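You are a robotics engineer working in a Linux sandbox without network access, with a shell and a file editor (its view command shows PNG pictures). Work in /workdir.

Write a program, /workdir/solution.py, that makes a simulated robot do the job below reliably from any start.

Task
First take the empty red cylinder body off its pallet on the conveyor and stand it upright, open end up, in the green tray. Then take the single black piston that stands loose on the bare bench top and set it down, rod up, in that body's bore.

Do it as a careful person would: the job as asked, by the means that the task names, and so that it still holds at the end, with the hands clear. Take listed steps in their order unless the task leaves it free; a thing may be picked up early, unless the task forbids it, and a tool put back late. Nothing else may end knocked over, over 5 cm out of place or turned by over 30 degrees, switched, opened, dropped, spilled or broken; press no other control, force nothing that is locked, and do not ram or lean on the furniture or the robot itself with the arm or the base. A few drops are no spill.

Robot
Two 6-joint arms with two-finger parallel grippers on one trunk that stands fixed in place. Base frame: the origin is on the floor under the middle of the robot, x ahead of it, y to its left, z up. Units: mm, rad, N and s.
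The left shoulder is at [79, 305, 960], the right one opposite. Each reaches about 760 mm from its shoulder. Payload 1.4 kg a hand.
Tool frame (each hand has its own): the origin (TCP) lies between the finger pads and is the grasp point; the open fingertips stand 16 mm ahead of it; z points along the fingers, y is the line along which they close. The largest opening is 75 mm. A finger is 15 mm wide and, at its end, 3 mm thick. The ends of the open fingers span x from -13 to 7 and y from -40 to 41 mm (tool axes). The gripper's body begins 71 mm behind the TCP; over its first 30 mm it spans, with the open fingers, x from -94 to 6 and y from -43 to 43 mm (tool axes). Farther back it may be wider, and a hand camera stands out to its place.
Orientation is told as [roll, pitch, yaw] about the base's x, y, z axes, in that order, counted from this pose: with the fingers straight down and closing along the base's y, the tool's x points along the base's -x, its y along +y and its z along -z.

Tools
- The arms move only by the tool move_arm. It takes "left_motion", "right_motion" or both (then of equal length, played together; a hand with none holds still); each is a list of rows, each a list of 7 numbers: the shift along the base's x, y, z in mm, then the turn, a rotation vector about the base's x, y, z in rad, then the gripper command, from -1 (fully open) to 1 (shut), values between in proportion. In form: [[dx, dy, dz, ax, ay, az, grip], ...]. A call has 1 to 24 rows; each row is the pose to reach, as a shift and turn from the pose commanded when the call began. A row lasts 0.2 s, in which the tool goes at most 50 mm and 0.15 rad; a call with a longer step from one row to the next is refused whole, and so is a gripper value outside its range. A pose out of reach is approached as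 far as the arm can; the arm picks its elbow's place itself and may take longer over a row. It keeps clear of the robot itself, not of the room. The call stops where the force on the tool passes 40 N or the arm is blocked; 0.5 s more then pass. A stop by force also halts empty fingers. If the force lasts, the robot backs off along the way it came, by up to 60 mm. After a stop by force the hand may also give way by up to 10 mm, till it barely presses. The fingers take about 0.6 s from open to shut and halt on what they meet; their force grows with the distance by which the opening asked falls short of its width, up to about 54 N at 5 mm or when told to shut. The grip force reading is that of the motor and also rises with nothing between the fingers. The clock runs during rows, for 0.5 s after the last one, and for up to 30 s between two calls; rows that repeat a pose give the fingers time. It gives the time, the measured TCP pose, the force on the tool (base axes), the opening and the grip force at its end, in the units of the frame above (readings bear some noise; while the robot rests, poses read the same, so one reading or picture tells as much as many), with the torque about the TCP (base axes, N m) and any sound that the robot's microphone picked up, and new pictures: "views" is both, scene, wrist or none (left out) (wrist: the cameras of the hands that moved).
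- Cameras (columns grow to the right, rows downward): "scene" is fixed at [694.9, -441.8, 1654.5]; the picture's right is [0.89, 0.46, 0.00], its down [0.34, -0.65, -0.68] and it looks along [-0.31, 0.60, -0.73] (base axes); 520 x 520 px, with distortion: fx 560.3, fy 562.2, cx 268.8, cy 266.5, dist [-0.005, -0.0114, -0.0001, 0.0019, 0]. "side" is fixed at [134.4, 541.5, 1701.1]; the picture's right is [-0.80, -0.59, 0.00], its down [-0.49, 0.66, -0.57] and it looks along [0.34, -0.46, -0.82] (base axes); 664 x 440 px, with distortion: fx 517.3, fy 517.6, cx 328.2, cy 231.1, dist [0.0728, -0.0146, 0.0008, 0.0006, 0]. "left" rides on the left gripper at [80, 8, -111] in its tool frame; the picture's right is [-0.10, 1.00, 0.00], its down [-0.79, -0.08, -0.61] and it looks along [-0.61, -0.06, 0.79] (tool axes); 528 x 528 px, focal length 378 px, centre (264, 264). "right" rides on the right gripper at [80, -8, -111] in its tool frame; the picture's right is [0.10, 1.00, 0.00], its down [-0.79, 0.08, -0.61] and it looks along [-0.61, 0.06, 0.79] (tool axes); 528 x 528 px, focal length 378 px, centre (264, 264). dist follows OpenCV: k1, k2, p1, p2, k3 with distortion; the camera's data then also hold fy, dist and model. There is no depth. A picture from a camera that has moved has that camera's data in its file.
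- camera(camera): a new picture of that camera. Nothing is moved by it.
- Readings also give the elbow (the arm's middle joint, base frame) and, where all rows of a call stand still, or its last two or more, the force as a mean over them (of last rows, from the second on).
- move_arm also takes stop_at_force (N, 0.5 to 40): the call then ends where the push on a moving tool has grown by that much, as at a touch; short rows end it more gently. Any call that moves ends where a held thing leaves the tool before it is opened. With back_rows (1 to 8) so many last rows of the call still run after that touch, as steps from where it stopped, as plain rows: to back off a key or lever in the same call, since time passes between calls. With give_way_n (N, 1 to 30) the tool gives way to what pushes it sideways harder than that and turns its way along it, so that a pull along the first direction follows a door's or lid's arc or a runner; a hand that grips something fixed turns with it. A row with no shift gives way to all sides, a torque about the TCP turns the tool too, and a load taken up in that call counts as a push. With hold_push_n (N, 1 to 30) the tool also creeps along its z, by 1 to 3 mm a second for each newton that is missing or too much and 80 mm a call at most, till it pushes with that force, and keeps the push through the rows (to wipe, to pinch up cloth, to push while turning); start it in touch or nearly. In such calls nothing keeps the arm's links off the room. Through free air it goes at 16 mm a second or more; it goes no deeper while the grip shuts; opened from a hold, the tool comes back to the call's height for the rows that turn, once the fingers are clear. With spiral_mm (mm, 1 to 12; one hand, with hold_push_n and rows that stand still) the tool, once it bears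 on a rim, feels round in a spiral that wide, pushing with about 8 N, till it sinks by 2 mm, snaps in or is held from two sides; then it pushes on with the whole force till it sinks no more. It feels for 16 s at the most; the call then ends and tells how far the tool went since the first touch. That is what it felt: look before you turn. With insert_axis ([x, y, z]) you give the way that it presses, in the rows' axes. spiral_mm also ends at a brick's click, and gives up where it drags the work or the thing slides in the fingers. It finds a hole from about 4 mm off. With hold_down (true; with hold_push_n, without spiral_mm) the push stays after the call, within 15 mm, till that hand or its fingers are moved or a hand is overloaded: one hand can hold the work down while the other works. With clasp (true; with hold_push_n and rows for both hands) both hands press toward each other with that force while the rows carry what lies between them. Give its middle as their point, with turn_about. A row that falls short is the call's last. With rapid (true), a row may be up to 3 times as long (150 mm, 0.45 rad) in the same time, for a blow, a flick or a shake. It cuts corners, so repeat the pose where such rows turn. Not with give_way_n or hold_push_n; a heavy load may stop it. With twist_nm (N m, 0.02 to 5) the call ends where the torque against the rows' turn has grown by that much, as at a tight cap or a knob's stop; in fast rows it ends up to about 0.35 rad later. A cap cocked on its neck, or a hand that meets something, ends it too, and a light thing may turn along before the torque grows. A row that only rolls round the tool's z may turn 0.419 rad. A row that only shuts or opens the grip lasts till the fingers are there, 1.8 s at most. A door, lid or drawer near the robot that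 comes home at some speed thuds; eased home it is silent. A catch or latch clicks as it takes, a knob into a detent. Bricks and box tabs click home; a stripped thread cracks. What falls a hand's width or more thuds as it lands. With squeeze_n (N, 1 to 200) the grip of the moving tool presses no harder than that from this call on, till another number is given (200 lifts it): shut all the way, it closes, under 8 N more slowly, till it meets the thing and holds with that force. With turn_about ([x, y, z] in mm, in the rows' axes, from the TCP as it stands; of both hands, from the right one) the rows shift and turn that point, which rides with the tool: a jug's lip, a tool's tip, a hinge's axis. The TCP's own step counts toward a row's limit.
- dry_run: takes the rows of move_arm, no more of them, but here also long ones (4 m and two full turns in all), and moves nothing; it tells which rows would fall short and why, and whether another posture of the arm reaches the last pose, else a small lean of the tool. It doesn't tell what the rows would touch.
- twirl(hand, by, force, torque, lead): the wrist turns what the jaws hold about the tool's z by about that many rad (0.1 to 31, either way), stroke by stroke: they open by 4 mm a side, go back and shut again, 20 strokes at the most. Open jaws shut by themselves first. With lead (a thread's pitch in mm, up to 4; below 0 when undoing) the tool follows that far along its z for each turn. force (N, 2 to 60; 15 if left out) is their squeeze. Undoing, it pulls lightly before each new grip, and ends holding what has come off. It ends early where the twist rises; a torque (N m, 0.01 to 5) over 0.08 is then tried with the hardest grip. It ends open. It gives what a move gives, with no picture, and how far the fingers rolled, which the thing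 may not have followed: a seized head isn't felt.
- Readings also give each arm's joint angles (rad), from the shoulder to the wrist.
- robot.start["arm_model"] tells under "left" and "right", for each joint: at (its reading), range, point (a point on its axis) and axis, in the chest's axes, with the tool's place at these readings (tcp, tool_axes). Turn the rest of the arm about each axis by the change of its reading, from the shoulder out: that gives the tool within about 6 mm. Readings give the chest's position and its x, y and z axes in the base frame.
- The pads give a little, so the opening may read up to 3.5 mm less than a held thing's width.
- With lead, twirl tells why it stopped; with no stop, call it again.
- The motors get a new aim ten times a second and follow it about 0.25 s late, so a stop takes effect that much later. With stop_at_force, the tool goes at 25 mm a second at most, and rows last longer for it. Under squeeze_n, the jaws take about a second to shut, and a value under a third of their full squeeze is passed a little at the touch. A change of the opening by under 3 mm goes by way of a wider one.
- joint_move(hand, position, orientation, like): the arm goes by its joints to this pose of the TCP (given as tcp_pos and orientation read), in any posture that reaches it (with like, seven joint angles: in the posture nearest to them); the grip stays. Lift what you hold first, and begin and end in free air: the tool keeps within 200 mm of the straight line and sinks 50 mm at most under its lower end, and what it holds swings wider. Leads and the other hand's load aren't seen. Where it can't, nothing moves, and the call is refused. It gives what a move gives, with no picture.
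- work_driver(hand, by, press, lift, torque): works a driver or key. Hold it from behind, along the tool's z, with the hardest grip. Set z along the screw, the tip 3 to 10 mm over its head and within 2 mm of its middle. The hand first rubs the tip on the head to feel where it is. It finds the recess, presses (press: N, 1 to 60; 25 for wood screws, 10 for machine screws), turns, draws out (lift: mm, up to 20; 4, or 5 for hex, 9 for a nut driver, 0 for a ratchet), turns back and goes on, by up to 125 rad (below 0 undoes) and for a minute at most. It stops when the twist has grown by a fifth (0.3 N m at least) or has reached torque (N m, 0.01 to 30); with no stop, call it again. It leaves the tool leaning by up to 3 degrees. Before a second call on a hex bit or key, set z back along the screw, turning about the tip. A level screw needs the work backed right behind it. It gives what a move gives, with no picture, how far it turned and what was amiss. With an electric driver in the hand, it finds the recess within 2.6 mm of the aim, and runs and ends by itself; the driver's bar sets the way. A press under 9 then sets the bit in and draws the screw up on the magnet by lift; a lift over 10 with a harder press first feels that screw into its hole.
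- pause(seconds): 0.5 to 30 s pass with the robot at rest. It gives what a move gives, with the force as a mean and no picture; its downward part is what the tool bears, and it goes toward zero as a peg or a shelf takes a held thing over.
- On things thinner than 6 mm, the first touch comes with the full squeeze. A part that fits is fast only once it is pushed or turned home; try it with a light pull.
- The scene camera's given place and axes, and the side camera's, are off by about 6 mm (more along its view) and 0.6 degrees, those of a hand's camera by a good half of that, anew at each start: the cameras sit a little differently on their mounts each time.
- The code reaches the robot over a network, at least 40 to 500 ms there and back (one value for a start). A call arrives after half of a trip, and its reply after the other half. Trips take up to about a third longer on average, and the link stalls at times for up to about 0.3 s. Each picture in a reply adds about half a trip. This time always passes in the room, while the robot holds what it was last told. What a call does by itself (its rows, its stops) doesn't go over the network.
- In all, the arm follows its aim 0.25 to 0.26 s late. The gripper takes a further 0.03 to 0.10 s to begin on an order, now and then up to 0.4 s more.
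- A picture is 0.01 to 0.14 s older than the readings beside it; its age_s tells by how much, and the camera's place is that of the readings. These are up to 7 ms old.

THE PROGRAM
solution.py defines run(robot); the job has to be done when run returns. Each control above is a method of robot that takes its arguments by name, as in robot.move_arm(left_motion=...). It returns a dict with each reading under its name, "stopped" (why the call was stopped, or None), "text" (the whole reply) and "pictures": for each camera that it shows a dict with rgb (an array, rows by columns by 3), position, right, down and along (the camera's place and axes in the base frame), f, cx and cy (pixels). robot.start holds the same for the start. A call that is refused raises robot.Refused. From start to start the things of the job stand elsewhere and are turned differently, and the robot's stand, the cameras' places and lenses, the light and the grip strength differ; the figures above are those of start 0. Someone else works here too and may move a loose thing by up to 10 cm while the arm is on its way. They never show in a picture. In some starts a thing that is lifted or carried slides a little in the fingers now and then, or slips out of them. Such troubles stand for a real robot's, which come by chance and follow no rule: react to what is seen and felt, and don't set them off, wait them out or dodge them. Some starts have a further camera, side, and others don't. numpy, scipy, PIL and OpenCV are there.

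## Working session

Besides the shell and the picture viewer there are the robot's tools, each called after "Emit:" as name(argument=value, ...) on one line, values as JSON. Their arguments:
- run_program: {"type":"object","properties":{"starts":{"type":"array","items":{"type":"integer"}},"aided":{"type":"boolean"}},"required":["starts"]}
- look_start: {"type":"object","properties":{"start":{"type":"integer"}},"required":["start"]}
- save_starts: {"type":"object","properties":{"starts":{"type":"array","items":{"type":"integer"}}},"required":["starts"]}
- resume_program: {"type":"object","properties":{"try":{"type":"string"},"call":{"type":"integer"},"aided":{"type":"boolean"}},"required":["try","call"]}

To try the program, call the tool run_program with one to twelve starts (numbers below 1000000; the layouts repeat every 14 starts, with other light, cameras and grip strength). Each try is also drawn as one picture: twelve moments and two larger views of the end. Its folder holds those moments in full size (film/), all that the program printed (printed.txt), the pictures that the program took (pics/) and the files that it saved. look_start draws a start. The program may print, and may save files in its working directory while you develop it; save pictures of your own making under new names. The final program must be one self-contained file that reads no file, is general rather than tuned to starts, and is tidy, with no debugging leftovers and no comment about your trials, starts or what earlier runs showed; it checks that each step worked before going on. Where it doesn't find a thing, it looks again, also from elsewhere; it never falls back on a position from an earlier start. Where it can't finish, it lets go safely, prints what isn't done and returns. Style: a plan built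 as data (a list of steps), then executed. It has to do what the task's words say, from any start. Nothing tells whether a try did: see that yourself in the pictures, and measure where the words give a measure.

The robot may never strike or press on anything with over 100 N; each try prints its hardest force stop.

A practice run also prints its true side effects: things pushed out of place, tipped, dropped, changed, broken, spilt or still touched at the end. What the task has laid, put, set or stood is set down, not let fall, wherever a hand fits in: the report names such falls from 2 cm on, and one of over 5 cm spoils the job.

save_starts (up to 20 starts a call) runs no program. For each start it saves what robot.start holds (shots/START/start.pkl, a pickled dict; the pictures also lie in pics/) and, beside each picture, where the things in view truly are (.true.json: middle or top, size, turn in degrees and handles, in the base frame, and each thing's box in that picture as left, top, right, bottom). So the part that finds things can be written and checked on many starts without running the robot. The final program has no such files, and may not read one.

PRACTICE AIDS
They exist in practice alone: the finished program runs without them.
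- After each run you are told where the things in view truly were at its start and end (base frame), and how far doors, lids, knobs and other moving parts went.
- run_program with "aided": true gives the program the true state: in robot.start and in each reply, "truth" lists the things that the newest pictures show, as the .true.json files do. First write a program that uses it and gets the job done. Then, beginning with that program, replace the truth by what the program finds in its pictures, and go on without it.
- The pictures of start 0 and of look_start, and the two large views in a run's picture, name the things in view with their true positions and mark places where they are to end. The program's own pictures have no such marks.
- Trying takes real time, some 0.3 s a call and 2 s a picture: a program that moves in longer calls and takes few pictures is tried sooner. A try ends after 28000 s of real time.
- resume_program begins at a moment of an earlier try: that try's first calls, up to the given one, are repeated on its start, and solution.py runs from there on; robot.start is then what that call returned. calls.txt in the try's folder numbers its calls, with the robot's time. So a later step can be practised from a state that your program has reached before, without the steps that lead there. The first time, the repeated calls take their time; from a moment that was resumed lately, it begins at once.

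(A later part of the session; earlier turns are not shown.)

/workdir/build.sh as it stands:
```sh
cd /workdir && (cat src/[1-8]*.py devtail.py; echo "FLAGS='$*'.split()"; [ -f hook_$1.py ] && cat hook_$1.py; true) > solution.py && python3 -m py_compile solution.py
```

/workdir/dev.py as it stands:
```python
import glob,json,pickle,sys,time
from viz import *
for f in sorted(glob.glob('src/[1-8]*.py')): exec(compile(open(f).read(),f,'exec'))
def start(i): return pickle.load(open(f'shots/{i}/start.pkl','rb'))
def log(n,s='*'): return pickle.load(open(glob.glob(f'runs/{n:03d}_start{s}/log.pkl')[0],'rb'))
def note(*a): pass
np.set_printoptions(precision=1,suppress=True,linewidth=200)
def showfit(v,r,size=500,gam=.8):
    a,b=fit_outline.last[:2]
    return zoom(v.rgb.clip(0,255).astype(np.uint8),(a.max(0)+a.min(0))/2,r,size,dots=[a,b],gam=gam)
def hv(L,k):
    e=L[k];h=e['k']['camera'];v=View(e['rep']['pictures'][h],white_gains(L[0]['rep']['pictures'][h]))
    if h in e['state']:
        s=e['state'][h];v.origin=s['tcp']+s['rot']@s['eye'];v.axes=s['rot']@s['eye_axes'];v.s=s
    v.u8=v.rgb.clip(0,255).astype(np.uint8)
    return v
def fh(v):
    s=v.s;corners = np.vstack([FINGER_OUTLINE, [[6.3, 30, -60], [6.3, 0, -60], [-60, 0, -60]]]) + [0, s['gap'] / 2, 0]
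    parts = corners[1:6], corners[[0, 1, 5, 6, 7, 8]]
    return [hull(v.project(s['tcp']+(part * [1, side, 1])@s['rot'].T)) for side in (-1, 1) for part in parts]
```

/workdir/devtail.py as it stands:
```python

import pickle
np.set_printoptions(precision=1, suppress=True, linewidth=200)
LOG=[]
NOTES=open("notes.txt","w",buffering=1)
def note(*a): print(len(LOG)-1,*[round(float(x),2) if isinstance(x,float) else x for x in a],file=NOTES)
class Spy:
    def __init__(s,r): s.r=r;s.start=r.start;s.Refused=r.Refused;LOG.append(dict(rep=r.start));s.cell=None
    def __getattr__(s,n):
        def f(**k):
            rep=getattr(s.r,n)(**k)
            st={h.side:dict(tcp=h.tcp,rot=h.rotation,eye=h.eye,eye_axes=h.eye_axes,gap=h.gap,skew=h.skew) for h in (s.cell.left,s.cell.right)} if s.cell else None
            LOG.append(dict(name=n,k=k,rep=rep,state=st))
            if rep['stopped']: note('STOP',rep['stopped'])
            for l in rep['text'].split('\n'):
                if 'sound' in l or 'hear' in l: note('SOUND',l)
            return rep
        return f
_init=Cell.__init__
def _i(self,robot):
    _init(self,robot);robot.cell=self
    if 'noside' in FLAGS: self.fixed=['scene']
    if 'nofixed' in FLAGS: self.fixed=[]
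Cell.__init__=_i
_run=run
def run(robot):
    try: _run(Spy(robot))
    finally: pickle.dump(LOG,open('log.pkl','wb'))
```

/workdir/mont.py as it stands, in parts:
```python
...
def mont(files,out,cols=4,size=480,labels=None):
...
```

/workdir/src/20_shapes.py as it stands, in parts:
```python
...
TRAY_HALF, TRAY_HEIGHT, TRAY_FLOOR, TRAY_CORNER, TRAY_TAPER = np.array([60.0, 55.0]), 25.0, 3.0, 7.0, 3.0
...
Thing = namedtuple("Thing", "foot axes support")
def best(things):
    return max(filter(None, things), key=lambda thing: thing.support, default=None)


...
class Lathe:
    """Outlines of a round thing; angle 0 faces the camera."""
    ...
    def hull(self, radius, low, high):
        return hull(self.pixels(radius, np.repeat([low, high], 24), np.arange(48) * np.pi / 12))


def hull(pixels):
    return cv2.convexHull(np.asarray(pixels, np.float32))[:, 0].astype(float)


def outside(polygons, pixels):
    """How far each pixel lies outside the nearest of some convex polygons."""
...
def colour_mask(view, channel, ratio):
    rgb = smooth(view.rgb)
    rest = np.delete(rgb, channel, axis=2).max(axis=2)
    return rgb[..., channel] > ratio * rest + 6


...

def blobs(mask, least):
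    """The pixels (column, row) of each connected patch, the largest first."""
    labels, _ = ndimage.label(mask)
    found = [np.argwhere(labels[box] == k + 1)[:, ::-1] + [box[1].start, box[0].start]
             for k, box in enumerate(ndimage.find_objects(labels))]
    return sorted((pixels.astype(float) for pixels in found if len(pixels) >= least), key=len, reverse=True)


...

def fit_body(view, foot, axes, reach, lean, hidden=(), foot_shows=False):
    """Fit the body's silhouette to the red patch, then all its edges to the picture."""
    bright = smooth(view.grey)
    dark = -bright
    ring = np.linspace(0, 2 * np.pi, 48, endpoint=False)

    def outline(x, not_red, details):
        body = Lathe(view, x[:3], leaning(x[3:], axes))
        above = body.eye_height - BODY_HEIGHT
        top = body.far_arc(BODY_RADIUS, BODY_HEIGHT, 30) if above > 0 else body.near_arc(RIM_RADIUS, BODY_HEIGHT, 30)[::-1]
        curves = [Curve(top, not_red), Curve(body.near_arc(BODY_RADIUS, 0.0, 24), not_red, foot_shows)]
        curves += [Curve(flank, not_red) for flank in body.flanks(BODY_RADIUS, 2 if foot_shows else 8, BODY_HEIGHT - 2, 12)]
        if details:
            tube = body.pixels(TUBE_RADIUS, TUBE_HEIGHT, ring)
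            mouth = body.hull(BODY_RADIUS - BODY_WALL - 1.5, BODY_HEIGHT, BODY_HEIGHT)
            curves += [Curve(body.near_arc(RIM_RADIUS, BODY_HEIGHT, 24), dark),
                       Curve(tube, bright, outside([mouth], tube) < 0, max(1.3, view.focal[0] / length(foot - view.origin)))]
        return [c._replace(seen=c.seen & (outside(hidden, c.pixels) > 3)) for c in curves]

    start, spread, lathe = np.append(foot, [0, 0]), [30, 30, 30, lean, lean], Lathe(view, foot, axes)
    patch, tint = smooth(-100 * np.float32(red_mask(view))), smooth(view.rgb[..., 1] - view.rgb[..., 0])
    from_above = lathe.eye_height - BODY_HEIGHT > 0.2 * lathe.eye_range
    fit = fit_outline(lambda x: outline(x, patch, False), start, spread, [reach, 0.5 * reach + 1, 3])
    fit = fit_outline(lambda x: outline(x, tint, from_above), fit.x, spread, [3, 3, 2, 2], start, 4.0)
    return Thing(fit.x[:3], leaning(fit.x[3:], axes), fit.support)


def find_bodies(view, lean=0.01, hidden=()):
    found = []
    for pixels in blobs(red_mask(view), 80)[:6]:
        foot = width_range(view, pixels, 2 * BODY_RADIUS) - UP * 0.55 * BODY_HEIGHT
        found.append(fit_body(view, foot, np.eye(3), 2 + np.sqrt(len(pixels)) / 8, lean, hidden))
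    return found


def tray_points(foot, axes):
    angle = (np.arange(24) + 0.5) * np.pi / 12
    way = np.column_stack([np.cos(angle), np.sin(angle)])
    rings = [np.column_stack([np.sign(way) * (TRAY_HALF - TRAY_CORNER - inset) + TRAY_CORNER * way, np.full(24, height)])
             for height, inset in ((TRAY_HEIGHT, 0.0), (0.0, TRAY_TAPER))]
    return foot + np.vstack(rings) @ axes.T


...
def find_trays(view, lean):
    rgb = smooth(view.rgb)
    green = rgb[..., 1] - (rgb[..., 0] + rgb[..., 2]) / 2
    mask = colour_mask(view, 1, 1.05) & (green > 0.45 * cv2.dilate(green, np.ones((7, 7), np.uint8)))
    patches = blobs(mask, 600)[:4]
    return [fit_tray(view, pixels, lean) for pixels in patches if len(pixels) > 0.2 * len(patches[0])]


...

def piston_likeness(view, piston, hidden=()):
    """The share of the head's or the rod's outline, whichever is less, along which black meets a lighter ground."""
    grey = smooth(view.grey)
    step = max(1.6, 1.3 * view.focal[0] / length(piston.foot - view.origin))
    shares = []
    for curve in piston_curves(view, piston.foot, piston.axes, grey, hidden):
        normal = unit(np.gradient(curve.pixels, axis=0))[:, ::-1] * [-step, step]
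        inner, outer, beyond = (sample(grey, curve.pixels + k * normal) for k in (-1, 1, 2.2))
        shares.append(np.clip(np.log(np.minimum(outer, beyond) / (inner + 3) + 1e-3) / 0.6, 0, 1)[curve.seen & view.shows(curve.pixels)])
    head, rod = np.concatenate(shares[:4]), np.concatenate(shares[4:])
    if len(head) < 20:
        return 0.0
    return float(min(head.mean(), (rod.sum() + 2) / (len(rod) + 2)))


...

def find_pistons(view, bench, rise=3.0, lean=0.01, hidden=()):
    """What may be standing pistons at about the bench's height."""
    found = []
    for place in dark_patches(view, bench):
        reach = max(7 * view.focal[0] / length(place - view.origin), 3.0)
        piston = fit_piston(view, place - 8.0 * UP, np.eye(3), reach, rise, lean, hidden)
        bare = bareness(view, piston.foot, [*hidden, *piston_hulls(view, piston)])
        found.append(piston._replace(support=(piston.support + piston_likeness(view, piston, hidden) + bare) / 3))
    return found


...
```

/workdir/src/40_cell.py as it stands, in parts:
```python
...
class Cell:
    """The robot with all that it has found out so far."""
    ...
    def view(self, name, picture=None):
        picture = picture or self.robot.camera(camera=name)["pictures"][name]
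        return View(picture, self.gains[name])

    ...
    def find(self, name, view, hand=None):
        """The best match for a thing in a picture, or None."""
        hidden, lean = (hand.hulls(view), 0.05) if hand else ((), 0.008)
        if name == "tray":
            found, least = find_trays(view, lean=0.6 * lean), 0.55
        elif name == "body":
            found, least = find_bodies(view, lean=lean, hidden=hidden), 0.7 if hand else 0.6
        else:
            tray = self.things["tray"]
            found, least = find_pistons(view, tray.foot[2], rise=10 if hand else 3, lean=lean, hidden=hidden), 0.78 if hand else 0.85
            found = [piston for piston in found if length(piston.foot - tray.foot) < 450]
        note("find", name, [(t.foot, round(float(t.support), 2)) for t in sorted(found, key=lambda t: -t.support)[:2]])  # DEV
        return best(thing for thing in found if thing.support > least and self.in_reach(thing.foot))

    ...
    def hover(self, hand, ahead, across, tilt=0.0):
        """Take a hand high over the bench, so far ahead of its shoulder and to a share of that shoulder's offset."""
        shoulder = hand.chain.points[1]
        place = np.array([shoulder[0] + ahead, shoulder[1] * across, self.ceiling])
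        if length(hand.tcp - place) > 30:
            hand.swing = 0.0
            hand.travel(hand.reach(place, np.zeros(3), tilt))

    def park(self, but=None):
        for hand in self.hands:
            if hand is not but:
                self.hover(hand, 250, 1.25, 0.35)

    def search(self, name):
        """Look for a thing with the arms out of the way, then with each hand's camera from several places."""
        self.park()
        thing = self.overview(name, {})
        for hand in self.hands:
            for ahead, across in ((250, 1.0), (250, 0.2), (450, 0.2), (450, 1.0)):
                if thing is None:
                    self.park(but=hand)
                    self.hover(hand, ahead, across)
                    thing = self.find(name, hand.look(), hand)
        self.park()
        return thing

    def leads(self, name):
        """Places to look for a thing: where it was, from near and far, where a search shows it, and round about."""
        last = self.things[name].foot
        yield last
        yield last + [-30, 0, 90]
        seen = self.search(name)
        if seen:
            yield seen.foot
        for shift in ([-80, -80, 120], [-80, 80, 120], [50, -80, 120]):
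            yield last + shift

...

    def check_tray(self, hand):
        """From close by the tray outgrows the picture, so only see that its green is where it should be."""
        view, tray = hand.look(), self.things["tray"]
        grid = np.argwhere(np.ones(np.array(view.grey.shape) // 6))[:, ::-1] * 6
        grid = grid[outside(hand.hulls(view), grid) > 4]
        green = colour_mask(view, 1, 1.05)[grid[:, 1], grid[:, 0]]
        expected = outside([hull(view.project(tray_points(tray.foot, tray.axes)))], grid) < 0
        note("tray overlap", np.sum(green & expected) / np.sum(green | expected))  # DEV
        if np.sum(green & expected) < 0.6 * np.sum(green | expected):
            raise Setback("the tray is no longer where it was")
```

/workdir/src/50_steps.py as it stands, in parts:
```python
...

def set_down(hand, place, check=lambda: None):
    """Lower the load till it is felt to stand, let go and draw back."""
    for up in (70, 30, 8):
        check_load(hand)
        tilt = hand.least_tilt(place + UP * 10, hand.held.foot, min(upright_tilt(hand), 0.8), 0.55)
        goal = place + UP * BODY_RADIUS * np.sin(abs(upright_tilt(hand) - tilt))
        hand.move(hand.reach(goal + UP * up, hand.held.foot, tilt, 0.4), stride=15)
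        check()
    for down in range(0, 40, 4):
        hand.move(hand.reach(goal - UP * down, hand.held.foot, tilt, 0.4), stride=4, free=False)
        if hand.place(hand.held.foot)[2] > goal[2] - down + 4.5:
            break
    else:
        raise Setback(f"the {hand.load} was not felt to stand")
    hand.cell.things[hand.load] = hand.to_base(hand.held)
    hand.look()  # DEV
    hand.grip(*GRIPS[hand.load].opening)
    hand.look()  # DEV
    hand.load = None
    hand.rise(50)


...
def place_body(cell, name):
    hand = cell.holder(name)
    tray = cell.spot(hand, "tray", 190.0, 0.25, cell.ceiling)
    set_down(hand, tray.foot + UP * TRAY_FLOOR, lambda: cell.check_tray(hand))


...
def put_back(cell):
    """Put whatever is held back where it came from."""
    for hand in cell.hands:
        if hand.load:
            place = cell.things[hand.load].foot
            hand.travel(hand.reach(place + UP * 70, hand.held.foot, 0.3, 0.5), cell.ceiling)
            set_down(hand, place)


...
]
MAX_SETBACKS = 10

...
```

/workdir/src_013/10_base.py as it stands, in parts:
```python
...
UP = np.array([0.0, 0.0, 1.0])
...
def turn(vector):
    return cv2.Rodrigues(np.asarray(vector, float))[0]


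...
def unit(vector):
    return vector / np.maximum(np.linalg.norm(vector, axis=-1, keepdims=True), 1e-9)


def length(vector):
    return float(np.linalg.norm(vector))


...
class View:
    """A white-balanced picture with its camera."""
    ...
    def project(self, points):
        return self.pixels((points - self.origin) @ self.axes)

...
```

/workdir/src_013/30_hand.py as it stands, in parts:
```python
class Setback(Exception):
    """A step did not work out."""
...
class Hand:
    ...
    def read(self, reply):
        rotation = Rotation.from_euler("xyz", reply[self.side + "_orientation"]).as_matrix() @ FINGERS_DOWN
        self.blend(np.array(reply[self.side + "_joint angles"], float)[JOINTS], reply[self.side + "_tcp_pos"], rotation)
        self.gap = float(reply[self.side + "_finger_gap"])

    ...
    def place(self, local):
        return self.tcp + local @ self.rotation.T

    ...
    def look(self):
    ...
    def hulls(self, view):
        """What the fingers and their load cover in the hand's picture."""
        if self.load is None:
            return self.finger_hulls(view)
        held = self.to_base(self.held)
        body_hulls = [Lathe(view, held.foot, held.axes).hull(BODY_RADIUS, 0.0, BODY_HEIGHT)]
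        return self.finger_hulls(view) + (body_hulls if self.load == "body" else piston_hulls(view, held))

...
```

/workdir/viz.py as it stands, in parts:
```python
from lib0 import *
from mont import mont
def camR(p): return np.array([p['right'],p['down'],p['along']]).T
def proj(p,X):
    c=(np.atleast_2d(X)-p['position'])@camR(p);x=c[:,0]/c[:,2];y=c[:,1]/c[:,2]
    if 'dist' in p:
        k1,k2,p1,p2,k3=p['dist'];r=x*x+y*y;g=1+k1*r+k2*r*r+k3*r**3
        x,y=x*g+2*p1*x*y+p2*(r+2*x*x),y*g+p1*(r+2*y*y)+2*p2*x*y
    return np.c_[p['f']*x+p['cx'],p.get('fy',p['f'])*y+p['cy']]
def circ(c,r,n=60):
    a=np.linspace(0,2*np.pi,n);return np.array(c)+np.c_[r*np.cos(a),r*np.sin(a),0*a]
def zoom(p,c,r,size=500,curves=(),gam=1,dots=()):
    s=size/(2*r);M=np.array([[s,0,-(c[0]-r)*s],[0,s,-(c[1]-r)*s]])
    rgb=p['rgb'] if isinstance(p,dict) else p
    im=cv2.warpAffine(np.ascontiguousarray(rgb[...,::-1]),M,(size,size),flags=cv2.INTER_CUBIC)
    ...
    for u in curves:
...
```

```bash
cd /workdir && cat > hook_wrong.py <<'E'
# wrong beliefs / no fixed cameras, by start
def _key(cell): return int(abs(cell.robot.start['pictures']['scene']['position'][0])*10)%4
_i2=Cell.__init__
def _j(self,robot):
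    _i2(self,robot)
    if _key(self)==2: self.fixed=[];print('TEST no fixed cameras')
    else: print('TEST wrong beliefs')
Cell.__init__=_j
_spot=Cell.spot;_c={}
def _s(self,hand,name,*a,**k):
    n=_c[name,hand.load]=_c.get((name,hand.load),0)+1
    sg=1 if _key(self)%2 else -1
    if _key(self)!=2 and n==1 and name!='piston':
        t=self.things[name];self.things[name]=t._replace(foot=t.foot+[-60,80*sg,0])
    t=_spot(self,hand,name,*a,**k)
    if _key(self)!=2 and n==1 and hand.load:
        t=self.things[name]=t._replace(foot=t.foot+[30*sg,-40,0])
    return t
Cell.spot=_s
E
sed -i 's/MAX_SETBACKS = 10/MAX_SETBACKS = 8/' src/50_steps.py; sh build.sh wrong
```

```text
(no output)
```

Emit:
run_program(starts=[18,19,25,21,28,30])

```text
start 18: the program ran to its end; ended at 127 s after 86 calls; force stops 0; side effects: none; picture: runs/016_start18/film.png
truly, at the start (base frame, mm): wide-bore cylinder body middle [681.0, 218.0, 972.0], turned 10.0 degrees; good tray top [488.0, 45.0, 793.0], turned -170.0 degrees; wide piston middle [474.0, -201.0, 801.0], turned 155.0 degrees; pallet body bore top [681.0, 218.0, 962.0], turned -90.0 degrees; fallen cylinder cap middle [716.0, -212.0, 795.0], turned -70.0 degrees; parts tray middle [488.0, 45.0, 802.0], turned -170.0 degrees; workpiece pallet middle [734.0, 250.0, 947.0], turned -90.0 degrees
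truly, at the end (base frame, mm): wide-bore cylinder body middle [489.0, 39.0, 806.0], turned -14.0 degrees; good tray top [490.0, 44.0, 793.0], turned -170.0 degrees; wide piston middle [490.0, 39.0, 808.0], turned -179.0 degrees; pallet body bore top [489.0, 39.0, 797.0], turned -114.0 degrees; cap feed button middle [590.0, -645.0, 840.0], slid to -0.0 (shut 0.0, open 4.0); workpiece pallet middle [734.0, 250.0, 947.0], turned -90.0 degrees; parts tray middle [490.0, 44.0, 802.0], turned -170.0 degrees
truly, parts that move: right clamp knob turns from 0 (shut) to 90 (open) degrees: 0 at the start, 0 to 0 on the way, 0 at the end; left clamp knob turns from 0 (shut) to 90 (open) degrees: 0 at the start, 0 to 0 on the way, 0 at the end; spring shuttle slides from 0 (shut) to 69 (open) mm: 0 at the start, 0 to 0 on the way, 0 at the end; cap feed button slides from 0 (shut) to 4 (open) mm: -0 at the start, -0 to -0 on the way, -0 at the end
TEST no fixed cameras
Done.

start 19: the program ran to its end; ended at 160 s after 92 calls; force stops 0; side effects: none; picture: runs/016_start19/film.png
truly, at the start (base frame, mm): wide-bore cylinder body middle [731.0, 68.0, 972.0], turned 10.0 degrees; good tray top [398.0, -161.0, 793.0], turned -18.0 degrees; wide piston middle [550.0, -206.0, 801.0], turned 85.0 degrees; pallet body bore top [731.0, 68.0, 962.0], turned -90.0 degrees; parts tray middle [398.0, -161.0, 802.0], turned -18.0 degrees; fallen cylinder cap middle [766.0, -362.0, 795.0], turned -70.0 degrees; workpiece pallet middle [784.0, 100.0, 947.0], turned -90.0 degrees
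truly, at the end (base frame, mm): wide-bore cylinder body middle [402.0, -168.0, 806.0], turned -25.0 degrees; good tray top [400.0, -163.0, 793.0], turned -18.0 degrees; wide piston middle [402.0, -169.0, 808.0], turned 89.0 degrees; pallet body bore top [402.0, -168.0, 797.0], turned -125.0 degrees; parts tray middle [400.0, -163.0, 802.0], turned -18.0 degrees
truly, parts that move: right clamp knob turns from 0 (shut) to 90 (open) degrees: 0 at the start, 0 to 0 on the way, 0 at the end; left clamp knob turns from 0 (shut) to 90 (open) degrees: 0 at the start, 0 to 0 on the way, 0 at the end; station cabinet left door turns from 0 (shut) to 88 (open) degrees: 0 at the start, 0 to 0 on the way, 0 at the end
TEST no fixed cameras
Could not take the piston: the piston is no longer where it was.
Done.

start 25: the program ran to its end; ended at 127 s after 86 calls; force stops 0; side effects: none; picture: runs/016_start25/film.png
truly, at the start (base frame, mm): wide-bore cylinder body middle [681.0, 168.0, 972.0], turned 10.0 degrees; good tray top [359.0, -8.0, 793.0], turned -60.0 degrees; wide piston middle [468.0, -294.0, 801.0], turned 169.0 degrees; pallet body bore top [681.0, 168.0, 962.0], turned -90.0 degrees; parts tray middle [359.0, -8.0, 802.0], turned -60.0 degrees; fallen cylinder cap middle [716.0, -262.0, 795.0], turned -70.0 degrees; workpiece pallet middle [734.0, 200.0, 947.0], turned -90.0 degrees
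truly, at the end (base frame, mm): wide-bore cylinder body middle [356.0, -18.0, 806.0], turned -23.0 degrees; good tray top [361.0, -10.0, 793.0], turned -60.0 degrees; wide piston middle [356.0, -18.0, 808.0], turned -149.0 degrees; pallet body bore top [356.0, -18.0, 797.0], turned -123.0 degrees; parts tray middle [361.0, -10.0, 802.0], turned -60.0 degrees
truly, parts that move: right clamp knob turns from 0 (shut) to 90 (open) degrees: 0 at the start, 0 to 0 on the way, 0 at the end; spring shuttle slides from 0 (shut) to 69 (open) mm: 0 at the start, 0 to 0 on the way, 0 at the end
TEST no fixed cameras
Done.

start 21: the program ran to its end; ended at 224 s after 155 calls; force stops 0; side effects: red body tipped; picture: runs/016_start21/film.png
truly, at the start (base frame, mm): wide-bore cylinder body middle [539.0, 282.0, 972.0], turned 55.0 degrees; good tray top [503.0, -105.0, 793.0], turned -65.0 degrees; wide piston middle [674.0, -202.0, 801.0], turned 103.0 degrees; pallet body bore top [539.0, 282.0, 962.0], turned -45.0 degrees; parts tray middle [503.0, -105.0, 802.0], turned -65.0 degrees; workpiece pallet middle [555.0, 343.0, 947.0], turned -45.0 degrees; workpiece pallet middle [677.0, 465.0, 947.0], turned -45.0 degrees
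truly, at the end (base frame, mm): wide-bore cylinder body middle [529.0, -148.0, 816.0], turned 17.0 degrees; good tray top [509.0, -115.0, 793.0], turned -65.0 degrees; wide piston middle [674.0, -202.0, 801.0], turned 103.0 degrees; pallet body bore top [531.0, -153.0, 809.0], turned -90.0 degrees; workpiece pallet middle [555.0, 343.0, 947.0], turned -45.0 degrees; workpiece pallet middle [677.0, 465.0, 947.0], turned -45.0 degrees; parts tray middle [509.0, -115.0, 802.0], turned -65.0 degrees
truly, parts that move: left clamp knob turns from 0 (shut) to 90 (open) degrees: 0 at the start, 0 to 0 on the way, 0 at the end; right clamp knob turns from 0 (shut) to 90 (open) degrees: 0 at the start, 0 to 0 on the way, 0 at the end
TEST wrong beliefs
Could not see the body stand in the tray: the body was not found.
Could not take the body: the body was not found.
Could not take the body: the body was not found.
Could not take the body: the body was not found.
Could not take the body: the body was not found.
Could not take the body: the body was not found.
Could not take the body: the body was not found.
Could not take the body: the body was not found.
Not done: take the body; stand the body in the tray; see the body stand in the tray; find the loose piston; take the piston; set the piston into the bore; see the piston stand in the bore; draw the hands clear.

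start 28: the program ran to its end; ended at 145 s after 89 calls; force stops 0; side effects: none; picture: runs/016_start28/film.png
truly, at the start (base frame, mm): wide-bore cylinder body middle [539.0, 282.0, 972.0], turned 55.0 degrees; good tray top [521.0, -29.0, 793.0], turned -17.0 degrees; wide piston middle [668.0, -56.0, 801.0], turned -121.0 degrees; pallet body bore top [539.0, 282.0, 962.0], turned -45.0 degrees; workpiece pallet middle [555.0, 343.0, 947.0], turned -45.0 degrees; parts tray middle [521.0, -29.0, 802.0], turned -17.0 degrees; workpiece pallet middle [677.0, 465.0, 947.0], turned -45.0 degrees
truly, at the end (base frame, mm): wide-bore cylinder body middle [519.0, -30.0, 806.0], turned 23.0 degrees; good tray top [521.0, -29.0, 793.0], turned -17.0 degrees; wide piston middle [519.0, -29.0, 808.0], turned -106.0 degrees; pallet body bore top [519.0, -30.0, 797.0], turned -77.0 degrees; workpiece pallet middle [555.0, 343.0, 947.0], turned -45.0 degrees; workpiece pallet middle [677.0, 465.0, 947.0], turned -45.0 degrees
truly, parts that move: left clamp knob turns from 0 (shut) to 90 (open) degrees: 0 at the start, 0 to 0 on the way, 0 at the end; right clamp knob turns from 0 (shut) to 90 (open) degrees: 0 at the start, 0 to 0 on the way, 0 at the end; spring shuttle slides from 0 (shut) to 69 (open) mm: 0 at the start, 0 to 0 on the way, 0 at the end
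TEST wrong beliefs
Could not stand the body in the tray: the tray is no longer where it was.
Could not take the piston: the piston is no longer where it was.
Could not set the piston into the bore: the body is no longer where it was.
Done.

start 30: the program ran to its end; ended at 142 s after 86 calls; force stops 0; side effects: none; picture: runs/016_start30/film.png
truly, at the start (base frame, mm): wide-bore cylinder body middle [681.0, 118.0, 972.0], turned 10.0 degrees; good tray top [417.0, -106.0, 793.0], turned 19.0 degrees; wide piston middle [469.0, -215.0, 801.0], turned 33.0 degrees; pallet body bore top [681.0, 118.0, 962.0], turned -90.0 degrees; parts tray middle [417.0, -106.0, 802.0], turned 19.0 degrees; fallen cylinder cap middle [716.0, -312.0, 795.0], turned -70.0 degrees
truly, at the end (base frame, mm): wide-bore cylinder body middle [420.0, -105.0, 806.0], turned -22.0 degrees; good tray top [419.0, -108.0, 793.0], turned 19.0 degrees; wide piston middle [419.0, -105.0, 808.0], turned 49.0 degrees; pallet body bore top [420.0, -105.0, 797.0], turned -122.0 degrees; parts tray middle [419.0, -108.0, 802.0], turned 19.0 degrees
truly, parts that move: right clamp knob turns from 0 (shut) to 90 (open) degrees: 0 at the start, 0 to 0 on the way, 0 at the end
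TEST wrong beliefs
Could not stand the body in the tray: the tray is no longer where it was.
Could not set the piston into the bore: the body is no longer where it was.
Done.
```

```bash
cd /workdir && grep overlap runs/016_start21/notes.txt; cat > a13.py <<'E'
from dev import *
import re
from multiprocessing import Pool
def nums(s): return [float(x) for x in re.findall(r'-?\d+\.?\d*',s)]
def tray_shift(view, tray, hidden):
    grid = np.argwhere(np.ones(np.array(view.grey.shape) // 8))[:, ::-1] * 8
    grid = grid[outside(hidden, grid) > 4]
    green = colour_mask(view, 1, 1.05)[grid[:, 1], grid[:, 0]]
    def overlap(shift):
        expected = outside([hull(view.project(tray_points(tray.foot + shift, tray.axes)))], grid) < 0
        return np.sum(green & expected) / (np.sum(green | expected) + 1) - length(shift) / 2000
    s=max((np.array([x, y, 0]) for x in range(-48, 49, 8) for y in range(-48, 49, 8)), key=overlap)
    return s,overlap(s),overlap(0*s)
def job(d):
    L=pickle.load(open(d+'/log.pkl','rb'));out=[];rng=np.random.default_rng(len(L))
    N=open(d+'/notes.txt').read().split('\n')
    for i,l in enumerate(N):
        if ' find tray' in l and ' level ' in N[i+1]:
            v=hv(L,int(l.split()[0]));t=best(find_trays(v,.03));yaw=np.arctan2(t.axes[1,0],t.axes[0,0])
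            tray=Thing(np.array(nums(N[i+1])[6:9]),turn(UP*yaw),1)
        if ' held ' in l: h=nums(l)
        if 'overlap' in l:
            v=hv(L,int(l.split()[0]));s=v.s;a=np.radians(h[4]);ax=np.eye(3);ax[:,2]=s['rot']@[np.sin(a),0,-np.cos(a)]
            H=fh(v)+[Lathe(v,s['tcp']+s['rot']@h[1:4],ax).hull(20,0,25)]
            t0=time.time();r=tray_shift(v,tray,H);t0=time.time()-t0
            off=45*unit(rng.normal(size=3)*[1,1,0]);r2=tray_shift(v,tray._replace(foot=tray.foot+off),H)
            out.append([*r[0][:2],r[1],r[2],length(r2[0]),length(r2[0]+off-r[0]),r2[2],t0])
    return out[-3:]
if __name__=='__main__':
    R=np.array(Pool(2).map(job,sorted(glob.glob('runs/01[2-4]_*'))))
    np.set_printoptions(precision=2)
    for j in range(3):
        r=R[:,j];print(j,'mean',r.mean(0),'\n  min',r.min(0),'\n  max',r.max(0),np.sort(np.hypot(r[:,0],r[:,1]))[-5:])
E
python3 a13.py
```

```text
24 tray overlap 0.64
26 tray overlap 0.72
28 tray overlap 0.62
0 mean [ 0.44 -1.33  0.92  0.9  45.52  4.83  0.51  0.07] 
  min [-8.   -8.    0.84  0.79 40.    0.26  0.4   0.06] 
  max [16.    8.    0.97  0.97 50.6  13.78  0.74  0.09] [ 8.    8.    8.   11.31 17.89]
1 mean [ 0.   -1.33  0.93  0.91 45.96  4.32  0.52  0.07] 
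  min [-8.   -8.    0.86  0.77 40.    0.49  0.35  0.07] 
  max [ 8.    8.    0.97  0.97 51.22  7.25  0.83  0.09] [ 8.    8.    8.   11.31 11.31]
2 mean [-0.22 -0.67  0.89  0.87 45.18  4.63  0.37  0.07] 
  min [-8.   -8.    0.78  0.74 40.    0.28  0.21  0.07] 
  max [ 8.    8.    0.95  0.95 50.6   9.23  0.59  0.08] [ 8.    8.    8.    8.   11.31]
```

```bash
cd /workdir && python3 - <<'E'
p='src/40_cell.py';s=open(p).read()
i=s.index("    def check_tray")
s=s[:i]+'''    def follow_tray(self, hand):
        """From close by the tray outgrows the picture, so slide its outline to where it best covers the green."""
        view, tray = hand.look(), self.things["tray"]
        grid = np.argwhere(np.ones(np.array(view.grey.shape) // 8))[:, ::-1] * 8
        grid = grid[outside(hand.hulls(view), grid) > 4]
        green = green_mask(view)[grid[:, 1], grid[:, 0]]

        def slid(shift):
            expected = outside([hull(view.project(tray_points(tray.foot + shift, tray.axes)))], grid) < 0
            overlap = np.sum(green & expected) / (np.sum(green | expected) + 1)
            return Thing(tray.foot + shift, tray.axes, overlap - length(shift) / 2000)

        seen = best(slid([x, y, 0]) for x in range(-48, 49, 6) for y in range(-48, 49, 6))
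        note("tray overlap", seen.foot - tray.foot, float(seen.support))  # DEV
        if seen.support < 0.6 or length(seen.foot - tray.foot) > 25:
            raise Setback("the tray is no longer where it was")
        self.things["tray"] = seen
        return seen
'''
open(p,'w').write(s)
p='src/20_shapes.py';s=open(p).read()
s=s.replace('''def blobs(mask''','''def green_mask(view):
    return colour_mask(view, 1, 1.05)


def blobs(mask''').replace("mask = colour_mask(view, 1, 1.05) &","mask = green_mask(view) &")
open(p,'w').write(s)
p='src/50_steps.py';s=open(p).read()
s=s.replace("def set_down(hand, place, check=lambda: None):","def set_down(hand, place, follow_place):")
s=s.replace("        check()\n","        place = follow_place()\n")
s=s.replace("lambda: cell.check_tray(hand))","lambda: cell.follow_tray(hand).foot + UP * TRAY_FLOOR)")
s=s.replace("            set_down(hand, place)\n","            set_down(hand, place, place.copy)\n")
open(p,'w').write(s)
E
cat > a9.py <<'E'
from dev import *
from multiprocessing import Pool
np.set_printoptions(precision=0,suppress=True,linewidth=200)
def truth(i):
    T={}
    for f in glob.glob(f'shots/{i}/pics/*.true.json'):
        for t in json.load(open(f))['things']: T[t['name']]=t
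    return T
def job(i):
    S=start(i);T=truth(i);out=[]
    tr=np.array(T['good tray']['top']);pi=np.array(T['wide piston']['centre']);bo=np.array(T['wide-bore cylinder body']['centre'])
    sh=[np.array(S['arm_model'][s]['point'][0])+S['chest position'] for s in('left','right')]
    for c in ('scene','side'):
        if c not in S['pictures']: print('no side',i);continue
        v=View(S['pictures'][c])
        for kind,found,t in (('piston',find_pistons(v,795,3,.008,()),pi),('body',find_bodies(v,.008,()),bo),('tray',find_trays(v,.005),tr)):
            for f in found:
                out.append((kind,length(f.foot-t)<70,f.support,min(length((f.foot-s)[:2]) for s in sh),length((f.foot-tr)[:2]),*f.foot,i,c))
    return out
if __name__=='__main__':
    ids=[int(d.split('/')[1]) for d in glob.glob('shots/*')];ids=[i for i in ids if i>=int(sys.argv[1])]
    R=sum(Pool(2).map(job,ids),[])
    pickle.dump(R,open('v/cands.pkl','wb'))
    for kind,th,real in (('piston',.8,.85),('body',.52,.6),('tray',.45,.55)):
        ok=[r for r in R if r[0]==kind and r[1] and r[2]>real]
        t=np.array([r[2:8] for r in ok]);t[:,0]*=100
        print(kind,'true',len(t),t.min(0),t.max(0),'missed',sorted({(i,c) for i in ids for c in('scene','side')}-{r[8:] for r in ok}))
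        for r in R:
            if r[0]==kind and not r[1] and r[2]>th and r[3]<800 and r[5]>200 and 720<r[7]<1100: print('  false',np.array(r[2:8])*[100,1,1,1,1,1],r[8:])
E
python3 a9.py 0
```

```text
piston true 120 [  95.  309.   92.  359. -316.  794.] [100. 665. 317. 683. -33. 795.] missed [(31, 'side'), (45, 'side'), (48, 'side'), (59, 'scene')]
  false [ 83. 367. 520. 402. 433. 795.] (6, 'scene')
  false [ 83. 654. 530. 690. 473. 795.] (14, 'scene')
body true 119 [ 70. 464. 234. 523.  43. 933.] [ 98. 741. 424. 758. 294. 995.] missed [(39, 'side')]
  false [  75.  666.  358.  698.  109. 1011.] (39, 'side')
  false [  61.  744.  710.  639. -768.  868.] (48, 'side')
  false [  52.  779.  764.  610. -852.  901.] (55, 'side')
  false [  60.  782.  753.  640. -825.  917.] (44, 'scene')
  false [  62.  791.  769.  635. -843.  898.] (16, 'scene')
  false [  69.  783.  878.  647. -818.  871.] (4, 'side')
tray true 120 [  63.  332.    0.  351. -197.  780.] [ 98. 542.  26. 533.  61. 818.] missed []
  false [  47.  672.  444.  719. -433.  750.] (20, 'scene')
  false [  47.  701.  518.  731. -500.  743.] (10, 'side')
```

```bash
cd /workdir && cat > a14.py <<'E'
from dev import *
from a9 import truth
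ims=[];lab=[]
for a in sys.argv[1:]:
    i,c,n=a.split(':');v=View(start(i)['pictures'][c]);t=truth(i)[{'p':'wide piston','b':'wide-bore cylinder body','t':'parts tray'}[n]]
    ims.append(zoom(v.rgb.clip(0,255).astype(np.uint8),v.project(np.array(t['centre'],float)),45,240,gam=.8));lab.append(a)
mont(ims,'v/pv.png',5,240,lab)
E
python3 a14.py 31:side:p 45:side:p 48:side:p 59:scene:p 39:side:b
```

```text
(no output)
```

View /workdir/v/pv.png

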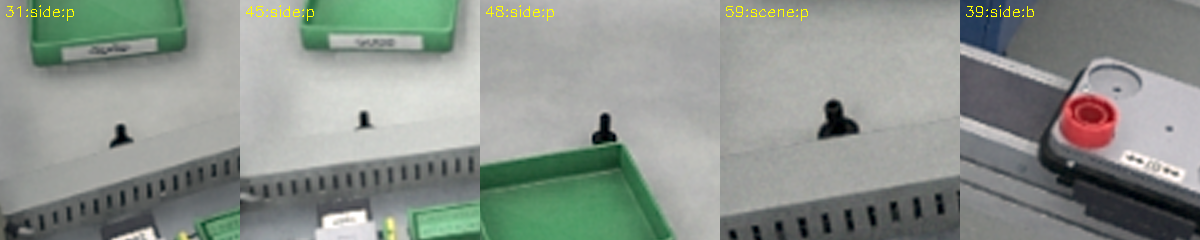

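```bash
cd /workdir && python3 - <<'E'
p='src/40_cell.py';s=open(p).read()
s=s.replace('''                if thing is None:
                    self.park(but=hand)
                    self.hover(hand, ahead, across)
                    thing = self.find(name, hand.look(), hand)
''','''                if thing is None or thing.support < 0.9:
                    self.park(but=hand)
                    self.hover(hand, ahead, across)
                    thing = best([thing, self.find(name, hand.look(), hand)])
''')
s=s.replace('''        if seen:
            yield seen.foot
''','''        if seen:
            self.things[name] = seen
            yield seen.foot
''')
s=s.replace('''            tray = self.things["tray"]
            found, least = find_pistons(view, tray.foot[2], rise=10 if hand else 3, lean=lean, hidden=hidden), 0.78 if hand else 0.85
            found = [piston for piston in found if length(piston.foot - tray.foot) < 450]
''','''            bench = self.things["tray"].foot[2]
            found, least = find_pistons(view, bench, 10 if hand else 3, lean, hidden), 0.79 if hand else 0.87
''')
s=s.replace("find_trays(view, lean=0.6 * lean)","find_trays(view, 0.6 * lean)").replace("find_bodies(view, lean=lean, hidden=hidden)","find_bodies(view, lean, hidden)")
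open(p,'w').write(s)
p='src/20_shapes.py';s=open(p).read()
s=s.replace("def find_bodies(view, lean=0.01, hidden=()):","def find_bodies(view, lean, hidden):").replace("def find_pistons(view, bench, rise=3.0, lean=0.01, hidden=()):","def find_pistons(view, bench, rise, lean, hidden):").replace("def piston_likeness(view, piston, hidden=()):","def piston_likeness(view, piston, hidden):").replace("lean, hidden=(), foot_shows","lean, hidden, foot_shows")
open(p,'w').write(s)
from dev import *
print({i:round(start(i)['pictures']['scene']['position'][0],1) for i in (59,35,42,21,37)})
open('hook_mix.py','w').write('''
_K=%r
def _key(cell): return _K[round(cell.robot.start['pictures']['scene']['position'][0],1)]
_i2=Cell.__init__
def _j(self,robot):
    _i2(self,robot);print('TEST',_key(self))
    if _key(self)=='nofixed': self.fixed=[]
    if _key(self)=='noside': self.fixed=['scene']
Cell.__init__=_j
_spot=Cell.spot;_c={}
def _s(self,hand,name,*a,**k):
    n=_c[name,hand.load]=_c.get((name,hand.load),0)+1
    t=_spot(self,hand,name,*a,**k)
    if _key(self)=='wrong' and n==1 and hand.load:
        t=self.things[name]=t._replace(foot=t.foot+[30,-40,0])
    return t
Cell.spot=_s
'''%{round(start(i)['pictures']['scene']['position'][0],1):k for i,k in ((59,'noside'),(35,'nofixed'),(42,'nofixed'),(37,'nofixed'),(21,'wrong'))})
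E
sh build.sh mix
```

```text
{59: np.float64(1105.2), 35: np.float64(1022.5), 42: np.float64(443.8), 21: np.float64(275.1), 37: np.float64(97.2)}
```

Emit:
run_program(starts=[59,35,42,21])

```text
start 59: the program ran to its end; ended at 121 s after 87 calls; force stops 0; side effects: none; picture: runs/017_start59/film.png
truly, at the start (base frame, mm): wide-bore cylinder body middle [681.0, 118.0, 972.0], turned 10.0 degrees; good tray top [388.0, -154.0, 793.0], turned 78.0 degrees; wide piston middle [530.0, -181.0, 801.0], turned 95.0 degrees; pallet body bore top [681.0, 118.0, 962.0], turned -90.0 degrees; parts tray middle [388.0, -154.0, 802.0], turned 78.0 degrees; fallen cylinder cap middle [716.0, -312.0, 795.0], turned -70.0 degrees
truly, at the end (base frame, mm): wide-bore cylinder body middle [396.0, -163.0, 806.0], turned -28.0 degrees; good tray top [388.0, -154.0, 793.0], turned 78.0 degrees; wide piston middle [397.0, -163.0, 808.0], turned 102.0 degrees; pallet body bore top [396.0, -163.0, 797.0], turned -128.0 degrees; parts tray middle [388.0, -154.0, 802.0], turned 78.0 degrees
truly, parts that move: left clamp knob turns from 0 (shut) to 90 (open) degrees: 0 at the start, 0 to 0 on the way, 0 at the end; spring shuttle slides from 0 (shut) to 69 (open) mm: 0 at the start, 0 to 0 on the way, 0 at the end; right clamp knob turns from 0 (shut) to 90 (open) degrees: 0 at the start, 0 to 0 on the way, 0 at the end; station cabinet left door turns from 0 (shut) to 88 (open) degrees: 0 at the start, 0 to 0 on the way, 0 at the end
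TEST noside
Could not set the piston into the bore: the piston did not enter the bore.
Done.

start 35: the program ran to its end; ended at 123 s after 80 calls; force stops 0; side effects: none; picture: runs/017_start35/film.png
truly, at the start (base frame, mm): wide-bore cylinder body middle [539.0, 282.0, 972.0], turned 55.0 degrees; good tray top [503.0, -105.0, 793.0], turned -65.0 degrees; wide piston middle [674.0, -202.0, 801.0], turned 103.0 degrees; pallet body bore top [539.0, 282.0, 962.0], turned -45.0 degrees; parts tray middle [503.0, -105.0, 802.0], turned -65.0 degrees; workpiece pallet middle [555.0, 343.0, 947.0], turned -45.0 degrees; workpiece pallet middle [677.0, 465.0, 947.0], turned -45.0 degrees
truly, at the end (base frame, mm): wide-bore cylinder body middle [503.0, -103.0, 806.0], turned 15.0 degrees; good tray top [503.0, -105.0, 793.0], turned -65.0 degrees; wide piston middle [503.0, -103.0, 808.0], turned 127.0 degrees; pallet body bore top [503.0, -103.0, 797.0], turned -85.0 degrees; workpiece pallet middle [555.0, 343.0, 947.0], turned -45.0 degrees; workpiece pallet middle [677.0, 465.0, 947.0], turned -45.0 degrees; parts tray middle [503.0, -105.0, 802.0], turned -65.0 degrees
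truly, parts that move: spring shuttle slides from 0 (shut) to 69 (open) mm: 0 at the start, 0 to 0 on the way, 0 at the end
TEST nofixed
Done.

start 42: the program ran to its end; ended at 120 s after 75 calls; force stops 0; side effects: none; picture: runs/017_start42/film.png
truly, at the start (base frame, mm): wide-bore cylinder body middle [539.0, 282.0, 972.0], turned 55.0 degrees; good tray top [521.0, -29.0, 793.0], turned -17.0 degrees; wide piston middle [668.0, -56.0, 801.0], turned -121.0 degrees; pallet body bore top [539.0, 282.0, 962.0], turned -45.0 degrees; workpiece pallet middle [555.0, 343.0, 947.0], turned -45.0 degrees; parts tray middle [521.0, -29.0, 802.0], turned -17.0 degrees; workpiece pallet middle [677.0, 465.0, 947.0], turned -45.0 degrees
truly, at the end (base frame, mm): wide-bore cylinder body middle [517.0, -27.0, 806.0], turned 22.0 degrees; good tray top [521.0, -29.0, 793.0], turned -17.0 degrees; wide piston middle [517.0, -27.0, 808.0], turned -106.0 degrees; pallet body bore top [517.0, -27.0, 797.0], turned -78.0 degrees; workpiece pallet middle [555.0, 343.0, 947.0], turned -45.0 degrees; workpiece pallet middle [677.0, 465.0, 947.0], turned -45.0 degrees
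truly, parts that move: left clamp knob turns from 0 (shut) to 90 (open) degrees: 0 at the start, 0 to 0 on the way, 0 at the end; right clamp knob turns from 0 (shut) to 90 (open) degrees: 0 at the start, 0 to 0 on the way, 0 at the end; station cabinet left door turns from 0 (shut) to 88 (open) degrees: 0 at the start, 0 to 0 on the way, 0 at the end
TEST nofixed
Done.

start 21: the program ran to its end; ended at 108 s after 78 calls; force stops 0; side effects: none; picture: runs/017_start21/film.png
truly, at the start (base frame, mm): wide-bore cylinder body middle [539.0, 282.0, 972.0], turned 55.0 degrees; good tray top [503.0, -105.0, 793.0], turned -65.0 degrees; wide piston middle [674.0, -202.0, 801.0], turned 103.0 degrees; pallet body bore top [539.0, 282.0, 962.0], turned -45.0 degrees; parts tray middle [503.0, -105.0, 802.0], turned -65.0 degrees; workpiece pallet middle [555.0, 343.0, 947.0], turned -45.0 degrees; workpiece pallet middle [677.0, 465.0, 947.0], turned -45.0 degrees
truly, at the end (base frame, mm): wide-bore cylinder body middle [504.0, -99.0, 806.0], turned 15.0 degrees; good tray top [503.0, -105.0, 793.0], turned -65.0 degrees; wide piston middle [504.0, -99.0, 808.0], turned 120.0 degrees; pallet body bore top [504.0, -99.0, 797.0], turned -85.0 degrees; workpiece pallet middle [555.0, 343.0, 947.0], turned -45.0 degrees; workpiece pallet middle [677.0, 465.0, 947.0], turned -45.0 degrees; parts tray middle [503.0, -105.0, 802.0], turned -65.0 degrees
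truly, parts that move: left clamp knob turns from 0 (shut) to 90 (open) degrees: 0 at the start, 0 to 0 on the way, 0 at the end; right clamp knob turns from 0 (shut) to 90 (open) degrees: 0 at the start, 0 to 0 on the way, 0 at the end; spring shuttle slides from 0 (shut) to 69 (open) mm: 0 at the start, 0 to 0 on the way, 0 at the end
TEST wrong
Could not stand the body in the tray: the tray is no longer where it was.
Could not set the piston into the bore: the body is no longer where it was.
Done.
```

```bash
cd /workdir && grep -E "find piston|REL|depth|held|SETB|miss" runs/017_start59/notes.txt | tail -32 | sed 's/array//g' | cut -c1-125; grep -h "find piston" runs/017_start35/notes.txt runs/017_start42/notes.txt | sed 's/array//g'| cut -c1-110; grep -h overlap runs/017*/notes.txt | cut -d' ' -f4- | tr '\n' '|'
```

```text
11 miss [-0.2  0.6 -1. ]
14 held [14.4 -0.1 16.7] [-51.8   0.1] 0.88 change [-1.1 -0.1 -1.1]
16 held [14.8  0.  17.7] [-53.3   0. ] 0.83 change [0.4 0.1 1. ]
18 held [14.7  0.1 17.4] [-53.6  -0.2] 0.92 change [-0.1  0.1 -0.3]
20 held [14.9  0.  17.1] [-53.4  -0.1] 0.96 change [ 0.2 -0.1 -0.3]
30 find piston [(([-424.6,  768.1,  807.5]), 0.93), (([ 545.2, -181.2,  806.4]), 0.66)]
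32 find piston [(([-263.5,  680.2,  807.7]), 0.72), (([ 545.1, -181.2,  806.3]), 0.66)]
34 find piston [(([526.9, -31.3, 811.8]), 0.7), (([460.3, 158. , 811.6]), 0.6)]
36 find piston [(([ 524.7, -182.9,  794.9]), 0.99), (([1623.2, -233.9,  805.9]), 0.72)]
39 find piston [(([ 527.6, -183.5,  780.9]), 0.91), (([ 829.5, -118.9,  784.1]), 0.48)]
41 miss [-25.3  -4.4  28.9]
43 miss [-10.3  -1.9  10.2]
45 miss [-1.3  0.6 -1.8]
48 held [ 6.2  0.2 23.1] [-32.1  -1. ] 0.74 change [-0.   0.2 -0.4]
48 held [ 6.2  0.2 23.1] [-32.2  -1. ] 0.74 change [ 0.   0.2 -0.5]
52 REL [-5, 0, 30] [-6.4 -0.5 23.9] drag [ 0.  -0.4  4. ]
52 held [ 6.9  0.2 21.7] [-33.4  -0.6] 0.98 change [ 0.7  0.2 -1.8]
54 REL [-8, 0, 10] [-8.7  1.3  8.7] drag [ 0.8 -1.5 -0.2]
56 REL [-4.0, 0.0, 5.0] [-4.   0.5  3.8] drag [ 0.1 -0.5  0.1]
58 REL [1, 0, 0] [ 1.5  0.1 -0.6] drag [ 1.4 -0.2  0.4]
60 REL [2.0, 0.0, -6.0] [ 1.6  0.1 -6.9] drag [ 0.6 -0.5  0.8]
62 REL [0.0, 0.0, -6.0] [ 1.   0.  -2.2] drag [-0.  -0.5 -2.3]
62 SETBACK the piston did not enter the bore
68 REL [-5, 0, 30] [-4.5  0.6 28.9] drag [-0.  -0.5  1.5]
68 held [ 6.9  0.2 21.8] [-33.5  -0.3] 0.93 change [-0.1 -0.1  0.1]
70 REL [-8, 0, 10] [-7.7  0.1  9.4] drag [ 0.  -0.7  0.4]
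72 REL [-4.0, 0.0, 5.0] [-3.7 -0.2  4.5] drag [-0.2  0.1  0.6]
74 REL [1, 0, 0] [ 0.  -0.1 -0.3] drag [-0.  -0.1  0.5]
76 REL [2.0, 0.0, -6.0] [ 1.3  0.2 -5. ] drag [ 1.6 -0.3  0. ]
78 REL [1, 0, -9] [ 1.4  0.3 -7.4] drag [ 0.3 -0.2  0. ]
80 REL [0.0, 0.0, -6.0] [ 1.9  0.1 -4. ] drag [-1.1 -0.3 -1.7]
80 depth 4.52
41 find piston [(([1218.7, -438.1,  792.4]), 0.74), (([822. , 183.8, 792.2]), 0.64)]
43 find piston [(([ 667.9, -207.1,  787.3]), 1.0), (([821.9,  85.5, 795.9]), 0.7)]
46 find piston [(([ 683.8, -192.9,  795.3]), 1.0), (([ 683.8, -192.9,  795.4]), 1.0)]
41 find piston [(([671.6, -47.4, 779.6]), 0.95), (([670.7, -46.7, 780.3]), 0.95)]
45 find piston [(([673.4, -51.9, 787.4]), 0.89), (([1114. ,  -64.1,  793.4]), 0.67)]
[-24.  36.   0.] 0.88|[0. 0. 0.] 0.96|[0. 0. 0.] 0.94|[-6.  0.  0.] 0.9|[0. 6. 0.] 0.94|[ 0. -6.  0.] 0.89|[0. 0. 0.] 0.95|[0. 0. 0.] 0.96|[0. 0. 0.] 0.95|[ 0. -6.  0.] 0.9|[ 0. -6.  0.] 0.93|[0. 0. 0.] 0.94|[0. 6. 0.] 0.84|
```

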